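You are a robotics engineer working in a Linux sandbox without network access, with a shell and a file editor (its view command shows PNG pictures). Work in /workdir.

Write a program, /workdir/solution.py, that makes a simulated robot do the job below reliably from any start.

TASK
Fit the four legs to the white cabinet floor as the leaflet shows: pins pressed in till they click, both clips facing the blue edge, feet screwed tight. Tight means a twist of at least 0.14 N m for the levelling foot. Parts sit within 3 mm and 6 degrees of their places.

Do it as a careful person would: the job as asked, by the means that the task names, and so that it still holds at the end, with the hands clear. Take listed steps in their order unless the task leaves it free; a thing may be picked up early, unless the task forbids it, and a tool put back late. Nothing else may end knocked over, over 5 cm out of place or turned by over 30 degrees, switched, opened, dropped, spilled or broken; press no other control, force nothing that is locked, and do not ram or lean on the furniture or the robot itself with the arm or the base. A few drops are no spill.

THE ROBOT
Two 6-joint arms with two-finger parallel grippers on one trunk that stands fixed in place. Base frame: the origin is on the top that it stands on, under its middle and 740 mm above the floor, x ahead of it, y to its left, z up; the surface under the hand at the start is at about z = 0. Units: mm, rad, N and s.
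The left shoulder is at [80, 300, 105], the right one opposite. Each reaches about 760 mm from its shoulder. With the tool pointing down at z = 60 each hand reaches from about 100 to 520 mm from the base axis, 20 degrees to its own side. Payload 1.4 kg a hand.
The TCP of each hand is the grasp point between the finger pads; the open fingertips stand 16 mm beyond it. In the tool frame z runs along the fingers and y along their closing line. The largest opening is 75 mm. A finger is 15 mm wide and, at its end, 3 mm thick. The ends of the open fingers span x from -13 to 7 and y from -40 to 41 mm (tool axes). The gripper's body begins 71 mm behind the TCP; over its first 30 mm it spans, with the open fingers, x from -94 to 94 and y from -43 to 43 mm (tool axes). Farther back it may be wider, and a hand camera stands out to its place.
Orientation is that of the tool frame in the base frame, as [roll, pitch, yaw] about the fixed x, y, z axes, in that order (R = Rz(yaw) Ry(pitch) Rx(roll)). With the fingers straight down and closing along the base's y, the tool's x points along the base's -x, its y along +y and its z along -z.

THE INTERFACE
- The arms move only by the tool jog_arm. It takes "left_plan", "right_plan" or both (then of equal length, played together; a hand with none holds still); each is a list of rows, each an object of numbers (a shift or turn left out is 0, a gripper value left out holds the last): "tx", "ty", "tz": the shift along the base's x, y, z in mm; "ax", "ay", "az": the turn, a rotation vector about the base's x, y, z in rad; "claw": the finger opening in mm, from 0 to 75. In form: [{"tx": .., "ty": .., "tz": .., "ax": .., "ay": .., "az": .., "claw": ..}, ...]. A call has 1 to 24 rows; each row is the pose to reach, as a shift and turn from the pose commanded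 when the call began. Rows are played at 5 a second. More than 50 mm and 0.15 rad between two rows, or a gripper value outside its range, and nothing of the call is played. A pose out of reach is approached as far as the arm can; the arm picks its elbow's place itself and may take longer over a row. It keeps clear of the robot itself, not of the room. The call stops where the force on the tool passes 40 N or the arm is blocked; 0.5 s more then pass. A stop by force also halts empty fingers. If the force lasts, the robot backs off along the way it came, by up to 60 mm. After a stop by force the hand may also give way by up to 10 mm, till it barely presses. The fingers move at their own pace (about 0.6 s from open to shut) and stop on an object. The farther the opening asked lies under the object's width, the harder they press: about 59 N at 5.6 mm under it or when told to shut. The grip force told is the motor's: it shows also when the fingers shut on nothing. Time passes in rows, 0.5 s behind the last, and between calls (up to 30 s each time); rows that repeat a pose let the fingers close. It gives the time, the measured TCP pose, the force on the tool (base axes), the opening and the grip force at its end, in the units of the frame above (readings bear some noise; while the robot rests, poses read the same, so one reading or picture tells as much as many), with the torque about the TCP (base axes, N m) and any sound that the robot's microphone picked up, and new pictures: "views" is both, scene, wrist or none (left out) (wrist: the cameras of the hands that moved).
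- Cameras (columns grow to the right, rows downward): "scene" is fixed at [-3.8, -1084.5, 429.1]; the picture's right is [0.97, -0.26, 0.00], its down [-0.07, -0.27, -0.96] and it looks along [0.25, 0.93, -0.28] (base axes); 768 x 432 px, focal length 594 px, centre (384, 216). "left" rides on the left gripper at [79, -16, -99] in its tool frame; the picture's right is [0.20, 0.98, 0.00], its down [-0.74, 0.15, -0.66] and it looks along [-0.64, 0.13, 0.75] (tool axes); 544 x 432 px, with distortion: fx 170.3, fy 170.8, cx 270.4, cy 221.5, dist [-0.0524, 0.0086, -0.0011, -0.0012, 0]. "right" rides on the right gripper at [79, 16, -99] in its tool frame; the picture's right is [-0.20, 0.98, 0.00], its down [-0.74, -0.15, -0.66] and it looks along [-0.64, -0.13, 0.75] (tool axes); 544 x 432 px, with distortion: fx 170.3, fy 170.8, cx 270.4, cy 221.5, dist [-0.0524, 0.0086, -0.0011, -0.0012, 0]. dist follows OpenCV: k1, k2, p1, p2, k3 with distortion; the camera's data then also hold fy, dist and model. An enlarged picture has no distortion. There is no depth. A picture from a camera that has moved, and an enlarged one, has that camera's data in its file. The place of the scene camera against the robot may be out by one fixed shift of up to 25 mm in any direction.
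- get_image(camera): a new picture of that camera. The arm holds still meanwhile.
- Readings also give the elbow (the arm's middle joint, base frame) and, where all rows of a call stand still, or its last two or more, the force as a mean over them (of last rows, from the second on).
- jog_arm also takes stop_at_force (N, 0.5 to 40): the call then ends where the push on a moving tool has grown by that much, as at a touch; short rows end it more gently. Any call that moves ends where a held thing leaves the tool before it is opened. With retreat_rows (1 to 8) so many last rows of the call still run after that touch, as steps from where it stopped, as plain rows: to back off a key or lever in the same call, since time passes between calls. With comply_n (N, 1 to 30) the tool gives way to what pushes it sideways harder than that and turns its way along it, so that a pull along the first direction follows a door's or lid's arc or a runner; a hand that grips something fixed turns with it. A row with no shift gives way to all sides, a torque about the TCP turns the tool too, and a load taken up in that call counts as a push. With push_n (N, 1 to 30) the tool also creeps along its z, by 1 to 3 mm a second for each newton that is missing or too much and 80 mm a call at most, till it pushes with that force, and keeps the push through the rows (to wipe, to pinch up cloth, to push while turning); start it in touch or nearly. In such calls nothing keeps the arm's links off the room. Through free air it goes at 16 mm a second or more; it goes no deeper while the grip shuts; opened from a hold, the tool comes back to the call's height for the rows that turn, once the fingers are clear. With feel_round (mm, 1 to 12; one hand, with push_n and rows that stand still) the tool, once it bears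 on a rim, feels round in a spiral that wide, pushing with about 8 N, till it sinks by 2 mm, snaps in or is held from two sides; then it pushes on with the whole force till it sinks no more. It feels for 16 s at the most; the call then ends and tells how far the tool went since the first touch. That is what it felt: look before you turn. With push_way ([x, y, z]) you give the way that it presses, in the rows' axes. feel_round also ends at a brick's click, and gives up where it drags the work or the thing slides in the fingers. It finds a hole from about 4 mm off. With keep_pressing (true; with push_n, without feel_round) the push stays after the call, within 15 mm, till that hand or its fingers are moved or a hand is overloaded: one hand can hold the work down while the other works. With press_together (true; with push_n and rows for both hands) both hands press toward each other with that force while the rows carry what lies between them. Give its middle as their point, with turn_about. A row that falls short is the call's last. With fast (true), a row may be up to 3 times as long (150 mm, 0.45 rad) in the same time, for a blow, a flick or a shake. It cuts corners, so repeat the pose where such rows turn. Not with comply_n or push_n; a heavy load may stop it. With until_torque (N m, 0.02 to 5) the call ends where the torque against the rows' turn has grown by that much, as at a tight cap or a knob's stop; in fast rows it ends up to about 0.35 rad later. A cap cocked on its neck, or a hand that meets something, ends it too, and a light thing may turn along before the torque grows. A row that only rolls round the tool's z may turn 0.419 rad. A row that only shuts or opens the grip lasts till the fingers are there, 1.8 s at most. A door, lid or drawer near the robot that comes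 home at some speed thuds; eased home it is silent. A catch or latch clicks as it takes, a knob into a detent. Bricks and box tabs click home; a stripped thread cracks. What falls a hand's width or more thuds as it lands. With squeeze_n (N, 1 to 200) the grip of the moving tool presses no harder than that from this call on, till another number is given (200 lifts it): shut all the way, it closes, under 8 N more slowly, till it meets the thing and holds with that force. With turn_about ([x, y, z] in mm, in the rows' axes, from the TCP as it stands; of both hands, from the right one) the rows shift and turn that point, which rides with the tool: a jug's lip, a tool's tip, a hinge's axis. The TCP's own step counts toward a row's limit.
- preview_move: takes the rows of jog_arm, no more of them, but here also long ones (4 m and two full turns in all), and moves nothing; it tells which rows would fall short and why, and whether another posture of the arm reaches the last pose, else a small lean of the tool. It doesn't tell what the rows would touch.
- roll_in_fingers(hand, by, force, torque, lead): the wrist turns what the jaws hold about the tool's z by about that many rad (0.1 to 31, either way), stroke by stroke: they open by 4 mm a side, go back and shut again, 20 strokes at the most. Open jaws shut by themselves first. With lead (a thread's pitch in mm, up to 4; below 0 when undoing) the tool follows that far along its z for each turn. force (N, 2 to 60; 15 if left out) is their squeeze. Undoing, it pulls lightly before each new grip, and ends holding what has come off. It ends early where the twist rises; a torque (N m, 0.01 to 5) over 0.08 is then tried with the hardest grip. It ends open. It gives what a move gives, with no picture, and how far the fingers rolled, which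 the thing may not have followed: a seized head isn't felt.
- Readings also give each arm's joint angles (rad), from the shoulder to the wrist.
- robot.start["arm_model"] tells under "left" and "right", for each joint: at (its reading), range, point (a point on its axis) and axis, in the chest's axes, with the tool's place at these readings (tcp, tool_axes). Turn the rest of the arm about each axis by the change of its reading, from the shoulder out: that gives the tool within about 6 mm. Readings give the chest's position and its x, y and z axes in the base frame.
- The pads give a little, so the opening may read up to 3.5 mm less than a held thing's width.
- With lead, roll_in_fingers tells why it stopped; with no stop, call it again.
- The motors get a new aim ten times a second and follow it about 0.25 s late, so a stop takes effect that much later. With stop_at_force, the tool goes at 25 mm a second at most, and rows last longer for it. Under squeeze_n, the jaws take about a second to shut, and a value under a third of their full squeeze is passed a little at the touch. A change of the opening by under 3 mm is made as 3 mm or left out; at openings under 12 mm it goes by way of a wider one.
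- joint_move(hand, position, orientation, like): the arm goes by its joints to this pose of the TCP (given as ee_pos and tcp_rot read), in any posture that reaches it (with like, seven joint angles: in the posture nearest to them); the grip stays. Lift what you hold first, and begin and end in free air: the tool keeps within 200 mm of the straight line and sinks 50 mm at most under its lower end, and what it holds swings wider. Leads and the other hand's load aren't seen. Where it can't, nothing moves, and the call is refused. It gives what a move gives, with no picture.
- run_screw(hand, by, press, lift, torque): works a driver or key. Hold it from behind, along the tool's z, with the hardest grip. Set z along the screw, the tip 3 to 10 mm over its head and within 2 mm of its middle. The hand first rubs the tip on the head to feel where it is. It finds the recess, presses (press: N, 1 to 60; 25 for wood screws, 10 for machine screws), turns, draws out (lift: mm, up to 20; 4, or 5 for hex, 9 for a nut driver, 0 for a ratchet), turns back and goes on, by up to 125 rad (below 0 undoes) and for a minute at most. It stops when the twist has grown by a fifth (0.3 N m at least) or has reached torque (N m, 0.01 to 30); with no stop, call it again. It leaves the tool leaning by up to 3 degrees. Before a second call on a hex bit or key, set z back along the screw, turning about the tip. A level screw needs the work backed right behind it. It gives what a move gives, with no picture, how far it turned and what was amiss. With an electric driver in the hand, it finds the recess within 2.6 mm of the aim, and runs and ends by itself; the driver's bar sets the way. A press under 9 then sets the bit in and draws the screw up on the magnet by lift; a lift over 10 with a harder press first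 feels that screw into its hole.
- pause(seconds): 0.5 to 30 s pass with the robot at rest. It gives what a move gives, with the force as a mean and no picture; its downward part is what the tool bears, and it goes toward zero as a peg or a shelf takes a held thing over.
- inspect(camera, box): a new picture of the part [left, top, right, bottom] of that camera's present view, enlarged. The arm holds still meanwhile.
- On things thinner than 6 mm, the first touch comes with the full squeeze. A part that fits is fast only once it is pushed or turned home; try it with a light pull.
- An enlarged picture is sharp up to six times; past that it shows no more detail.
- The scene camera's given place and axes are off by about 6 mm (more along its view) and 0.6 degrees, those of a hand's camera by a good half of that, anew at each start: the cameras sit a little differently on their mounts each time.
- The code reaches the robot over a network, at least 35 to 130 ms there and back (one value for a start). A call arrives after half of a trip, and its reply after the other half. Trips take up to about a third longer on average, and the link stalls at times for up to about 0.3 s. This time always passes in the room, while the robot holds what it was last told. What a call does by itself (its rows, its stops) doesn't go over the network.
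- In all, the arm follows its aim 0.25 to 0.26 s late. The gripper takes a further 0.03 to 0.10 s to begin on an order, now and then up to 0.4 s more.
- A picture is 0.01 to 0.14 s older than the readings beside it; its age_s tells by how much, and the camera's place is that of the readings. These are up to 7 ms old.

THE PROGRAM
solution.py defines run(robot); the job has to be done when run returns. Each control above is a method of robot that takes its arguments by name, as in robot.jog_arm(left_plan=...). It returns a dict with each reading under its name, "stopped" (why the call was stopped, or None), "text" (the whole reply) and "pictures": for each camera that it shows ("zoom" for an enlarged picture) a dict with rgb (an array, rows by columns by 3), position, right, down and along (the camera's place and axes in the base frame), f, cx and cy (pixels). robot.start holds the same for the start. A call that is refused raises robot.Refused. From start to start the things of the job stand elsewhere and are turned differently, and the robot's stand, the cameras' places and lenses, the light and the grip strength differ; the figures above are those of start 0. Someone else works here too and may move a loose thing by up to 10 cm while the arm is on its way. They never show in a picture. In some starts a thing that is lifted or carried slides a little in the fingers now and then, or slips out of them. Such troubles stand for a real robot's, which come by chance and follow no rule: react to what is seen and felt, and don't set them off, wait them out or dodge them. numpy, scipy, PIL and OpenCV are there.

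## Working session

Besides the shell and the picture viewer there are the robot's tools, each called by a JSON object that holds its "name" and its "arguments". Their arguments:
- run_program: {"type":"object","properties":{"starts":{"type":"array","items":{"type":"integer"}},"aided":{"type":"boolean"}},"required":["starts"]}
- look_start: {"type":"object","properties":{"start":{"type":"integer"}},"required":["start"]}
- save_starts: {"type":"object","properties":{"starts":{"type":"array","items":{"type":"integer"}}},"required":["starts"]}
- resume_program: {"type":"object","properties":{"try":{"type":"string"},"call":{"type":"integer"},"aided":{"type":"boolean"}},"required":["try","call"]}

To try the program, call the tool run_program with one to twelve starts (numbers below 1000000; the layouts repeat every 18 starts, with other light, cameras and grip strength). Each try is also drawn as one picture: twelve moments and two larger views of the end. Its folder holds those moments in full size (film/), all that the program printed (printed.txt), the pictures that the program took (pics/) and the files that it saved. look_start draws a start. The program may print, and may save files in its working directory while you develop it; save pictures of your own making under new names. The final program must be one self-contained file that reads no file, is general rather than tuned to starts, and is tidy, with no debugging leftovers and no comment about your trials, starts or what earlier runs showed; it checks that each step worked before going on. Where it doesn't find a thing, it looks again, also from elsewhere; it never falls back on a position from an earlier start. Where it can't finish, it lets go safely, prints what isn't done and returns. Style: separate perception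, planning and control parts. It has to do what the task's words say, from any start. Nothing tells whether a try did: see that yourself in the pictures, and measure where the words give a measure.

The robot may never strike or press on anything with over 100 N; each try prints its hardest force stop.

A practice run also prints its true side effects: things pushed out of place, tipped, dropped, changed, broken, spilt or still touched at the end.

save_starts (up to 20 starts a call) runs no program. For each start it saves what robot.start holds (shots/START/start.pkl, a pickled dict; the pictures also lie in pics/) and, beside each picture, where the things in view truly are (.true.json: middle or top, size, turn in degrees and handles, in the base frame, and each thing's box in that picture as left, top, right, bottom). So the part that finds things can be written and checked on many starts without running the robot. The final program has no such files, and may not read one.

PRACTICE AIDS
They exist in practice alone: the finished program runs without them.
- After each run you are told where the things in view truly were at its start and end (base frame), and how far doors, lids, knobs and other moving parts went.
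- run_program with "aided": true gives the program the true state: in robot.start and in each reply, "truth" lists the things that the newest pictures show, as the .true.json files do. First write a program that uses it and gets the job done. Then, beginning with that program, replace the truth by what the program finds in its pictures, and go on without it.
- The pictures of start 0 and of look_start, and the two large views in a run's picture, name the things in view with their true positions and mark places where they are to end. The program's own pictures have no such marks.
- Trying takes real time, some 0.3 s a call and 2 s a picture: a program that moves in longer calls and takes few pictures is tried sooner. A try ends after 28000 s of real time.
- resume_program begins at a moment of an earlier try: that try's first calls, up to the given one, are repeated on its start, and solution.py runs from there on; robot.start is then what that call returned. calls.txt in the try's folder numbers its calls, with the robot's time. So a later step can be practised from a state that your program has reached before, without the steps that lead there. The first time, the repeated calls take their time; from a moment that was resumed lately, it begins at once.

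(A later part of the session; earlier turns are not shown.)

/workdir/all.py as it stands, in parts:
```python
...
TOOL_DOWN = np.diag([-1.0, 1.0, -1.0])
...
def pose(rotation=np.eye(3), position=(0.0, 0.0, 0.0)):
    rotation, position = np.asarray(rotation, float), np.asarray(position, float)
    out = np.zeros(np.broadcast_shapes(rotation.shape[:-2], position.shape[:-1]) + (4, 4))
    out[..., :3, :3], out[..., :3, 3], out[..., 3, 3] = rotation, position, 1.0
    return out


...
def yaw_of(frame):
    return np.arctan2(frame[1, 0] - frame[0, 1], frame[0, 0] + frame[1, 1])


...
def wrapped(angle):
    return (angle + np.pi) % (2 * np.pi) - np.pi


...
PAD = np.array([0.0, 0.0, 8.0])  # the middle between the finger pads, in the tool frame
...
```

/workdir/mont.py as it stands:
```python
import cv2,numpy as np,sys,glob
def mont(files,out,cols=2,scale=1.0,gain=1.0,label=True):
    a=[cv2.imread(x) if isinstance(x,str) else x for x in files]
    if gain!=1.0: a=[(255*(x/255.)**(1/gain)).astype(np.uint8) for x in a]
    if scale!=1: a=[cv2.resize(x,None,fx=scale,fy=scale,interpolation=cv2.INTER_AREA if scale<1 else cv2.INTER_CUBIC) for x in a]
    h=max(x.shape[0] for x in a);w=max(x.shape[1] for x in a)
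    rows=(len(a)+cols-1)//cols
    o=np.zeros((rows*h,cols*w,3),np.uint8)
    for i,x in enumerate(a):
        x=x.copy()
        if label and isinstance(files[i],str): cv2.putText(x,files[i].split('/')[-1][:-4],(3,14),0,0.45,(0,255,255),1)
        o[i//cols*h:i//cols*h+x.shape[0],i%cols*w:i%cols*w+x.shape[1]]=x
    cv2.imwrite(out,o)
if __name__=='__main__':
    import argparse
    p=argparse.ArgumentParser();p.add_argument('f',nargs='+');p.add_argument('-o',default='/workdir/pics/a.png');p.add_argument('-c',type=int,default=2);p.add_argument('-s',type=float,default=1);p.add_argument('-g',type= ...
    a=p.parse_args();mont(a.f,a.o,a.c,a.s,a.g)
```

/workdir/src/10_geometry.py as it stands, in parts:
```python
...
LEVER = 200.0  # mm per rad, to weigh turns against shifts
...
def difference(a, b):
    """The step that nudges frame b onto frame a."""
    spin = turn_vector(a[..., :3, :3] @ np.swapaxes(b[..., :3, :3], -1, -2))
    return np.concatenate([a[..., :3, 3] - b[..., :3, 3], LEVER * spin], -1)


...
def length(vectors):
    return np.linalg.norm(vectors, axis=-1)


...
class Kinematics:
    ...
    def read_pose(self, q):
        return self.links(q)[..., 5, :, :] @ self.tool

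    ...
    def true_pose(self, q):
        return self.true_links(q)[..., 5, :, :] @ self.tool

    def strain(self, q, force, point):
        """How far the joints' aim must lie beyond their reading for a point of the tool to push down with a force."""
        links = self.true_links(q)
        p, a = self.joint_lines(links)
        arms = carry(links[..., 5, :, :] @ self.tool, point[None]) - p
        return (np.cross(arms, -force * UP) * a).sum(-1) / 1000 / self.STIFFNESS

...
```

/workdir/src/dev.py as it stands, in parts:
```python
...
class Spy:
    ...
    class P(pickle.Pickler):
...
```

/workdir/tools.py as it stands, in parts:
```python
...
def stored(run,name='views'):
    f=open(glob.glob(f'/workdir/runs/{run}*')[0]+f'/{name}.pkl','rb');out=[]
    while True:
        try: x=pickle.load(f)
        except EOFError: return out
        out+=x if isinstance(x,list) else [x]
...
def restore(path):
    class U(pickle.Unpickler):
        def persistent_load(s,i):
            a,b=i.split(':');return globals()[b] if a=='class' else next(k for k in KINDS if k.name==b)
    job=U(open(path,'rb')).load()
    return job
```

```bash
cd /workdir && cat > t22.py <<'E'
from tools import *
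rows=[]
for run in sorted(glob.glob('runs/029_*')):
    run=run[5:];job=restore(sorted(glob.glob(f'runs/{run}/job*.pkl'))[0]);K={a.side:a.kinematics for a in job.arms}
    for m in stored(run,'moves'):
        if m['push']>=24:
            k=K[m['side']];R=np.array(m['rows']);S=np.array([k.strain(q,m['push'],PAD) for q in R])
            off=np.array([length(difference(k.read_pose(q+s),k.read_pose(q)).reshape(2,3)) for q,s in zip(R,S)])
            st=m['stop'] or '';kind='blocked' if 'blocked' in st else 'force' if 'force on' in st else 'torque' if 'torque' in st else 'ok'
            rows.append((run[-3:],m['side'],m['push'],kind,off[:,0].max(),np.degrees(off[:,1].max()/LEVER),np.degrees(np.abs(S).max(0)),length(k.true_pose(R[0])[:2,3]-k.base),len(R),m['F'][2],np.array(S).max()))
for r in rows:
    if r[3] in('blocked','force'): print(r[:4],np.round(r[4:6]),r[6].round(),round(r[7]),r[8])
ok=[r for r in rows if r[3] in('ok','torque') and r[2]==33]
print(len(ok),'offset',np.percentile([r[4] for r in ok],[5,50,75,90,97,100]),'ang',np.percentile([r[5] for r in ok],[5,50,75,90,97,100]))
print(np.percentile([r[6] for r in ok],[50,90,100],axis=0))
for side in('left','right'): print(side,np.percentile([r[9] for r in ok if r[1]==side and r[3]=='ok'],[0,5,50,95,100]))
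import collections
d=collections.defaultdict(list)
for r in rows:
    if r[2]==33: d[r[0],r[1],round(r[7],-1)].append(r)
for key,v in sorted(d.items(),key=lambda kv:-max(r[4] for r in kv[1]))[:14]: print(key,round(max(r[4] for r in v)),np.max([r[6] for r in v],0).round(),collections.Counter(r[3] for r in v))
E
python t22.py; grep -n "def strain" -A12 src/10_geometry.py
```

```text
('306', 'right', 33, 'blocked') [117.  25.] [ 0. 10.  7.  8.  3.  0.] 433 18
('306', 'left', 33, 'blocked') [128.  26.] [ 0. 10.  7.  8.  3.  0.] 457 16
('311', 'left', 33, 'blocked') [122.  25.] [ 0. 10.  7.  8.  3.  0.] 427 16
('311', 'left', 33, 'blocked') [122.  25.] [ 0. 10.  7.  8.  3.  0.] 427 16
('321', 'left', 33, 'force') [74. 14.] [0. 8. 6. 0. 2. 0.] 357 22
('322', 'right', 33, 'blocked') [113.  24.] [ 0. 11.  7.  6.  2.  0.] 457 5
('322', 'right', 33, 'blocked') [119.  26.] [ 0. 11.  7.  8.  2.  0.] 458 12
('322', 'right', 33, 'blocked') [121.  26.] [ 0. 11.  7.  8.  2.  0.] 458 12
('322', 'right', 33, 'blocked') [120.  26.] [ 0. 11.  7.  8.  2.  0.] 458 12
('322', 'right', 33, 'blocked') [113.  24.] [ 0. 11.  7.  6.  2.  0.] 455 5
('322', 'right', 33, 'force') [68. 14.] [0. 8. 6. 0. 2. 0.] 330 22
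355 offset [ 43.03  73.92  86.85 112.32 118.17 128.38] ang [ 9.64 14.2  18.21 22.89 24.89 25.84]
[[ 0.04  7.02  5.96  4.44  7.07  0.01]
 [ 0.1   9.67  6.72  8.35  8.29  0.04]
 [ 0.14 10.6   6.99  8.4   8.39  0.1 ]]
left [22.7 24.9 28.6 33.8 35.5]
right [24.9  26.21 29.2  33.96 37.3 ]
('306', 'left', 460.0) 128 [ 0. 10.  7.  8.  3.  0.] Counter({'ok': 4, 'torque': 3, 'blocked': 1})
('311', 'left', 430.0) 122 [ 0. 10.  7.  8.  3.  0.] Counter({'ok': 9, 'torque': 5, 'blocked': 2})
('322', 'right', 460.0) 121 [ 0. 11.  7.  8.  2.  0.] Counter({'blocked': 5, 'ok': 3, 'torque': 2})
('306', 'right', 430.0) 118 [ 0. 10.  7.  8.  3.  0.] Counter({'ok': 19, 'blocked': 1})
('311', 'right', 410.0) 116 [0. 9. 7. 8. 3. 0.] Counter({'ok': 14, 'torque': 4})
('315', 'left', 410.0) 110 [0. 9. 7. 8. 3. 0.] Counter({'ok': 4, 'torque': 2})
('319', 'right', 410.0) 101 [0. 9. 6. 4. 1. 0.] Counter({'torque': 6, 'ok': 5})
('319', 'right', 400.0) 100 [0. 9. 6. 4. 1. 0.] Counter({'ok': 4, 'torque': 1})
('316', 'left', 340.0) 89 [0. 8. 6. 8. 8. 0.] Counter({'ok': 4, 'torque': 2})
('319', 'left', 360.0) 87 [0. 8. 6. 4. 1. 0.] Counter({'ok': 4, 'torque': 2})
('310', 'left', 340.0) 85 [0. 8. 6. 4. 1. 0.] Counter({'ok': 4, 'torque': 2})
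('320', 'left', 320.0) 83 [0. 7. 6. 8. 8. 0.] Counter({'ok': 4, 'torque': 2})
('310', 'left', 320.0) 82 [0. 7. 6. 8. 8. 0.] Counter({'ok': 4, 'torque': 2})
('320', 'left', 310.0) 81 [0. 7. 6. 8. 8. 0.] Counter({'ok': 4, 'torque': 2})
188:    def strain(self, q, force, point):
189-        """How far the joints' aim must lie beyond their reading for a point of the tool to push down with a force."""
190-        links = self.true_links(q)
191-        p, a = self.joint_lines(links)
192-        arms = carry(links[..., 5, :, :] @ self.tool, point[None]) - p
193-        return (np.cross(arms, -force * UP) * a).sum(-1) / 1000 / self.STIFFNESS
194-
195-    def room(self, q):
196-        """How far (rad) the joints are from their ends, less a margin."""
197-        return np.minimum(np.minimum(q - self.limits[:, 0], self.limits[:, 1] - q).min(-1), q[..., 2] - 0.4) - 0.025
198-
199-    def toward(self, q, goal):
200-        """One Newton step of the joints toward read poses, and by how much these were missed before."""
```

```bash
cd /workdir && cat > t23.py <<'E'
from tools import *
import re
for run in sorted(glob.glob('runs/%s_*'%sys.argv[1])):
    run=run[5:];job=restore(sorted(glob.glob(f'runs/{run}/job*.pkl'))[0]);K={a.side:a.kinematics for a in job.arms};out=[];prev=None;key=None
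    for m in stored(run,'moves'):
        if m['push']>=30 and not m['held']:
            k=K[m['side']];R=np.array(m['rows']);P=k.true_pose(R);y=lambda p:yaw_of(p@pose(TOOL_DOWN))
            if abs(wrapped(y(P[0])-y(P[-1])))<.3: prev=m;continue
            st=m['stop'] or '';kind='B' if 'blocked' in st else 'F' if 'force on' in st else 'T' if 'torque' in st else '-'
            ang=np.degrees((y(k.true_pose(m['q0']))-y(k.true_pose(m['q']))+.3)%(2*np.pi)-.3);s2=np.degrees(abs(k.strain(R[0],m['push'],PAD)[1]))
            here=(m['side'],(P[0]@np.r_[PAD,1])[:2])
            if key is None or key[0]!=here[0] or length(key[1]-here[1])>40: out.append(f'| {m["side"][0]}{s2:.1f}:');key=here
            out.append(f'{kind}{ang:.0f}({prev["F"][2]:.0f}'+(f',{m["T"][2]:.2f})' if kind=='-' else ')'))
    print(run[-3:],' '.join(out).replace('0.','.'))
E
python t23.py 029
```

```text
306 | l8.1: -169(28,-.01) T59(29) T5(28) | r9.7: -118(29,.08) -118(29,.12) -118(29,.14) -118(29,.23) B118(29) -97(27,.12) -98(30,.07) -98(29,.04) -98(29,.10) -98(29,.11) | l1.4: T18(27) B15(29) T12(29) T11(31) | l4.6: -179(28,.04) T6(25) T5(25) | r7.0: -179(29,.06) T6(25) T10(27)
307 | l6.3: -179(27,.07) T7(27) T33(27) | l6.3: -179(25,.09) T2(27) T12(26) | l2.7: -150(26,.00) T21(28) T12(26) | l2.7: T144(28) T4(24)
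310 | l7.7: -178(29,.10) T17(29) T14(29) | l7.0: -179(28,.04) T6(27) T8(27) | l4.2: -179(29,.10) T6(28) T5(27) | l2.9: -179(26,.11) T12(28) T9(24)
311 | l7.0: -179(26,.11) T6(27) T9(26) | r9.3: -138(28,.06) -138(28,.12) T14(29) -117(28,.07) T13(29) -118(28,.21) T11(31) -118(27,.12) T12(29) | l9.7: T11(26) T11(26) B57(27) T6(28) B59(29) -108(28,.08) T28(29) T20(30) | l3.9: -179(27,.14) T8(27) T5(24) | r6.7: -179(26,.12) T4(27) T5(28)
312 | l8.1: -169(29,.00) -169(28,.14) T30(30) T4(28) | l7.7: -179(28,.08) T11(27) T11(29) | l4.5: -179(26,.07) T6(30) T14(27) | l3.6: -179(28,.09) T4(27) T3(26)
315 | l8.2: -138(31,.04) T6(32) T4(31) | l9.2: -129(32,-.05) T33(28) T9(31) | l4.1: -179(30,.07) T4(26) T13(26) | l5.7: -179(26,.05) T3(27) T5(29)
316 | l7.6: -179(28,.12) T3(26) T6(25) | l6.9: -179(25,.08) -179(26,.16) T31(25) T4(25) | l4.1: -179(31,.13) T8(29) T9(25) | l2.9: -179(28,.10) T25(28) T6(23)
319 | l7.9: -169(30,.04) T59(28) T15(28) | r8.8: -169(29,.14) T70(25) T20(27) T6(27) T8(27) T14(26) T4(29) T11(28) | l4.4: -179(28,.09) T7(26) T5(28) | r6.7: -179(26,.15) T8(27) T6(27)
320 | l6.8: -179(25,.07) T4(25) T13(25) | l7.0: -179(26,.13) T11(28) T7(26) | l3.0: -179(26,.11) T40(27) T15(28) | l3.3: T178(28) T4(24)
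321 | l8.0: -150(34,-.03) T17(31) F9(30) T4(28) T4(30) | l8.0: -158(29,.07) T14(29) T6(28) | l4.1: -179(29,.03) T5(31) T3(30) | l4.0: -179(28,.04) T6(30) T4(29)
322 | l8.1: -139(35,.11) T7(30) T6(30) | r1.6: B79(-0) B16(34) B18(33) T14(29) T44(-0) | l4.9: -180(34,.07) T6(30) T9(29) | r7.5: -150(32,.00) T24(30) F4(30) T4(31) T3(33)
323 | l7.2: -169(29,.02) -168(30,.12) T18(29) T13(28) | l7.0: -179(28,.09) -179(29,.12) T8(30) T10(28) | l3.5: -179(27,.08) T9(28) T7(27) | l3.1: -150(28,.02) -149(28,.14) T5(27) T4(28)
```

```bash
cd /workdir && for r in runs/029_*; do echo -n "${r: -3} snap: "; grep "^ *~.* snap" $r/out.txt | sed 's/.*push \([0-9.]*\) F \[.* \([-0-9.]*\) *\] Tz.*/\1(\2)/' | tr '\n' ' '; echo -n " line_up $(grep -c 'line_up' $r/out.txt) see_on_leg $(grep -c 'see_on_leg' $r/out.txt) plates: "; awk '/carry_out straighten/{s=1; printf "| "} s&&/ plate sup/{for(i=1;i<=NF;i++) if($i~/^y-?[0-9]+$/){printf "%s ",$i; break}}' $r/out.txt; echo; done; cat > t24.py <<'E'
import re,glob,collections,numpy as np
S=collections.defaultdict(list)
for f in sorted(glob.glob('/workdir/runs/%s_*/out.txt'%__import__('sys').argv[1])):
    ctx=''
    for i,l in enumerate(open(f)):
        w=l.split()
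        if w and w[0] in('examine','pick','line_up','see_on_leg','check_surroundings','straighten'): ctx=w[0]
        if 'wide' in l and ctx=='check_surroundings': pass
        m=re.match(r'\s*v(\d+) (\w+) sup ([\d.]+) n (\d+)',l)
        if m: S[ctx,m[2]].append((float(m[3]),int(m[4]),f[-11:-8]+'.'+m[1]))
for k,v in sorted(S.items()):
    if k[0]!='examine': v.sort();print(k,len(v),'med',v[len(v)//2][:2],'low',v[:4])
E
python t24.py 029
```

```text
306 snap: 15(14.7) 15(11.1) 21() 21()  line_up 18 see_on_leg 30 plates: | y9 y3 | y6 y4 y1 
307 snap: 21(20.8) 21(20.3) 21(20.2) 21(21.9)  line_up 18 see_on_leg 24 plates: | y1 | y3 
310 snap: 21(21.9) 15(13.2) 21(19.1) 21(18.9)  line_up 18 see_on_leg 24 plates: | y1 | y3 
311 snap: 15(12.2) 15(15.2) 21(18.5) 15(12.2)  line_up 18 see_on_leg 29 plates: | y19 y8 y5 | y7 
312 snap: 21(20.9) 21(19.2) 21(20.1) 21(19.9)  line_up 19 see_on_leg 25 plates: | y3 | y15 y5 
315 snap: 15(14.6) 21(20.5) 21(20.7) 21(19.6)  line_up 19 see_on_leg 25 plates: | y-5 | y-3 y-5 
316 snap: 21(19.5) 21(19.4) 21(19.9) 21(20.4)  line_up 18 see_on_leg 25 plates: | y8 y6 | y6 
319 snap: 21(20.1) 21(20.4) 21(18.7) 21()  line_up 18 see_on_leg 30 plates: | y7 y-2 | y1 y-3 
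320 snap: 15() 15() 26(24.6) 21(18.2)  line_up 18 see_on_leg 25 plates: | y-3 | y-10 y-6 
321 snap: 15(14.6) 21(21.3) 21(19.8) 15(11.2)  line_up 18 see_on_leg 24 plates: | y-9 | y-8 
322 snap: 21(22.8) 15(14.9) 15(13.8) 21(21.7)  line_up 18 see_on_leg 25 plates: | y11 y8 | y9 
323 snap: 15(11.2) 21(19.2) 21(19.8) 15(10.7)  line_up 18 see_on_leg 25 plates: | y-1 | y4 y-3 
('check_surroundings', 'clip') 37 med (0.71, 171) low [(0.05, 11, '310.110'), (0.57, 138, '310.071'), (0.57, 139, '316.070'), (0.61, 147, '321.081')]
('check_surroundings', 'foot') 82 med (0.79, 159) low [(0.0, 0, '315.144'), (0.03, 7, '306.149'), (0.48, 113, '307.133'), (0.56, 130, '321.123')]
('check_surroundings', 'pin') 48 med (0.7, 111) low [(0.56, 87, '322.073'), (0.56, 91, '315.078'), (0.57, 93, '306.079'), (0.58, 89, '322.078')]
('check_surroundings', 'plate') 36 med (0.71, 51) low [(0.45, 33, '315.126'), (0.5, 36, '321.109'), (0.51, 37, '320.108'), (0.55, 40, '315.119')]
('check_surroundings', 'socket') 49 med (0.72, 478) low [(0.01, 6, '312.065'), (0.64, 421, '322.056'), (0.64, 425, '322.061'), (0.65, 429, '320.050')]
('check_surroundings', 'tube') 48 med (0.8, 313) low [(0.7, 277, '310.103'), (0.71, 281, '320.101'), (0.73, 286, '323.087'), (0.74, 278, '315.103')]
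('line_up', 'clip') 24 med (0.75, 185) low [(0.64, 149, '322.117'), (0.65, 154, '315.120'), (0.65, 157, '306.125'), (0.7, 167, '319.113')]
('line_up', 'foot') 50 med (0.8, 148) low [(0.24, 41, '323.137'), (0.31, 54, '323.117'), (0.61, 107, '306.131'), (0.65, 117, '315.152')]
('line_up', 'hole') 50 med (0.8, 69) low [(0.58, 52, '306.056'), (0.59, 51, '306.061'), (0.61, 55, '315.059'), (0.62, 56, '319.053')]
('line_up', 'pin') 48 med (0.79, 73) low [(0.71, 64, '311.109'), (0.71, 66, '306.090'), (0.72, 65, '311.097'), (0.73, 76, '315.079')]
('line_up', 'socket') 146 med (0.74, 399) low [(0.55, 293, '315.100'), (0.6, 346, '322.095'), (0.61, 332, '306.096'), (0.62, 331, '306.111')]
('line_up', 'tube') 121 med (0.8, 191) low [(0.37, 87, '311.119'), (0.58, 154, '322.094'), (0.65, 169, '315.140'), (0.66, 100, '311.179')]
('see_on_leg', 'clip') 63 med (0.67, 66) low [(0.29, 31, '319.122'), (0.46, 48, '316.163'), (0.49, 51, '310.161'), (0.52, 58, '322.119')]
('see_on_leg', 'foot') 143 med (0.83, 167) low [(0.65, 144, '311.168'), (0.67, 148, '311.167'), (0.68, 150, '306.145'), (0.71, 159, '306.146')]
('see_on_leg', 'pin') 48 med (0.84, 135) low [(0.63, 98, '322.081'), (0.7, 109, '315.086'), (0.72, 111, '322.076'), (0.73, 117, '312.092')]
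('see_on_leg', 'plate') 62 med (0.79, 57) low [(0.5, 26, '306.182'), (0.53, 38, '311.187'), (0.56, 30, '319.171'), (0.56, 36, '322.156')]
('see_on_leg', 'socket') 48 med (0.72, 476) low [(0.59, 394, '322.059'), (0.64, 421, '320.063'), (0.66, 439, '322.069'), (0.67, 442, '315.065')]
('see_on_leg', 'tube') 48 med (0.74, 290) low [(0.62, 219, '310.091'), (0.62, 244, '315.101'), (0.65, 257, '322.096'), (0.66, 249, '315.106')]
```

```bash
cd /workdir && wc -l src/*.py && cat build.sh && cat src/60_control.py
```

```text
   240 src/10_geometry.py
   271 src/20_shapes.py
   377 src/30_vision.py
   175 src/40_scene.py
   445 src/50_planning.py
   145 src/60_control.py
   576 src/70_job.py
   147 src/dev.py
  2376 total
#!/bin/bash
# build.sh final | dev [resume pickle] ; EXTRA=file appends an experiment
cd /workdir
if [ "$1" = final ]; then cat src/[1-9]*.py > solution.py
else (cat src/[1-9]*.py; echo; echo "RESUME='$2'"; echo "SNAP=${SNAP:-1}"; cat src/dev.py; [ -n "$EXTRA" ] && cat $EXTRA) > solution.py; fi
python -c "import solution" && wc -l solution.py


# ======================================================================================
# Control
# ======================================================================================

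class Setback(Exception):
    """A step did not work."""


class Slip(Setback):
    """The held part has left the fingers."""


class Impasse(Exception):
    """The job can't go on."""


class Arm:
    """One arm with its camera. Its joints give like springs, so their aim is kept apart from their reading."""

    PLAY = np.radians([0.15, 0.33, 0.3, 0.3, 0.28, 0.2])  # by which friction holds each joint short of its aim
    ROW_KEYS = ("tx", "ty", "tz", "ax", "ay", "az")

    def __init__(self, robot, side):
        self.robot, self.side = robot, side
        self.kinematics = Kinematics(robot.start, side)
        self.wide_picture = robot.start["pictures"][side]
        self._read(robot.start)
        self.aim, self.lead, self.push = self.q, np.zeros(6), 0.0
        self.held, self.shut, self.sounds = None, False, ""

    @property
    def hand(self):
        return self.kinematics.true_pose(self.q)

    @property
    def load(self):
        """The held part's pose on the table."""
        return self.hand @ self.held.frame

    def _read(self, reply):
        axes = Rotation.from_euler("xyz", reply[f"{self.side}_tcp_rot"]).as_matrix()
        rough = np.array(reply[f"{self.side}_joint angles"])[Kinematics.JOINTS]
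        self.q = self.kinematics.toward(rough, pose(axes, reply[f"{self.side}_ee_pos"]))[0]
        self.gap = reply[f"{self.side}_finger_gap"]

    def _view(self, picture):
        view = View(picture, self.kinematics, self.q)
        return view.without([(view.hand, hand_hulls(self.gap))], 0.6)

    def look(self):
        view = self._view(self.robot.get_image(camera=self.side)["pictures"][self.side])
        view.colours = colour_classes(view.image)
        return view

    def zoom(self, points):
        """An enlarged view that takes in the points."""
        wide = View(self.wide_picture, self.kinematics, self.q)
        pixels = wide.project(points)
        half = np.clip((np.ptp(pixels, axis=0) / [2.5, 2]).max() + 2, 36, 200) * np.array([1.25, 1])
        middle = np.clip((pixels.min(0) + pixels.max(0)) / 2, half, wide.size - half)
        box = np.round(np.r_[middle - half, middle + half]).astype(int).tolist()
        return self._view(self.robot.inspect(camera=self.side, box=box)["pictures"]["zoom"])

    def _jog(self, aims, claw=None, **options):
        """Play aims for the joints. Returns why the robot stopped, if it did."""
        aims = np.vstack([self.aim, aims])
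        poses = self.kinematics.read_pose(aims)
        longest = np.array([45, 0.14 * LEVER]) * (3 if options.get("fast") else 1)
        counts = (length(difference(poses[1:], poses[:-1]).reshape(-1, 2, 3)) / longest).max(1) + 1
        aims = np.vstack([np.linspace(a, b, int(count) + 1)[1:] for a, b, count in zip(aims, aims[1:], counts)])
        for batch in np.array_split(aims, 1 + (len(aims) - 1) // 24):
            steps = difference(self.kinematics.read_pose(batch), self.kinematics.read_pose(self.aim))
            rows = [dict(zip(self.ROW_KEYS, step.tolist())) for step in steps / np.repeat([1, LEVER], 3)]
            if claw is not None:
                rows[0]["claw"], self.shut = float(np.clip(claw, 0, WIDEST)), claw == 0
            reply = self.robot.jog_arm(**{f"{self.side}_plan": rows}, **options)
            self._read(reply)
            self.aim = batch[-1]
            self.sounds += str(reply.get("heard") or "")
            halted = reply["stopped"] or next((key for key in reply if "out of reach" in key), None)
            if halted:
                self.take_bearings()
            if self.held and self.gap < self.held.kind.width - 8:
                name, self.held = self.held.kind.name, None
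                raise Slip(f"a {name} slipped out of the fingers")
            if halted:
                return halted
        return None

    def take_bearings(self):
        """After a stop, and with nothing pressing on the hand, its aim is where it stands."""
        self.aim, self.lead, self.push = self.q, np.zeros(6), 0.0

    def follow(self, rows, push=0.0, **options):
        """Pass through rows of joint readings, while the downward push of the tool changes to the given one."""
        point = self.held.place if self.held else PAD
        pushes, aims = np.linspace(self.push, push, len(rows) + 1)[1:], []
        for before, q, force in zip(np.vstack([self.q, rows]), rows, pushes):
            self.lead = np.clip(self.lead + 10 * (q - before), -self.PLAY, self.PLAY)
            aims.append(q + self.lead + self.kinematics.strain(q, force, point))
        self.push = push
        return self._jog(aims + aims[-1:], **options)

    def through(self, hands, push=0.0, **options):
        q, room = self.kinematics.solve(np.array(hands))
        if room.min() < -0.02:
            raise Setback("a pose is out of reach")
        return self.follow(q, push, **options)

    def line(self, hand, push=0.0, step=10.0, **options):
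        start = self.hand
        change = difference(hand, start)
        count = int(max(length(change) / step, abs(push - self.push) / 8)) + 1
        return self.through([nudged(start, change * (i + 1) / count) for i in range(count)], push, **options)

    def expect_free(self, halted, hand):
        """Check that a move through free air arrived, and let go of any drift in the reckoning of the aim."""
        if halted or length(difference(hand, self.hand)) > 12:
            self.take_bearings()
            raise Setback(f"the {self.side} hand met something ({halted or 'it fell short'})")
        self.aim = (self.aim + self.q + self.lead) / 2

    def travel(self, rows, claw=None):
        self.expect_free(self.follow(rows, claw=claw), self.kinematics.true_pose(rows[-1]))

    def move(self, hand, **options):
        self.expect_free(self.line(hand, **options), hand)

    def settle(self, hand, point, tolerance):
        """Correct the hand's pose till a point of the tool is level with its place to within the tolerance."""
        for _ in range(4):
            miss = carry(self.hand, point[None])[0] - carry(hand, point[None])[0]
            if length(miss * [1, 1, 0.5]) < tolerance and length(difference(hand, self.hand)[3:]) < 3:
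                break
            self.move(hand)

    def set_fingers(self, gap):
        self._jog([self.aim], claw=gap)

    def relax(self):
        """Stop pushing and stay."""
        if self.push:
            self.line(self.hand)
```

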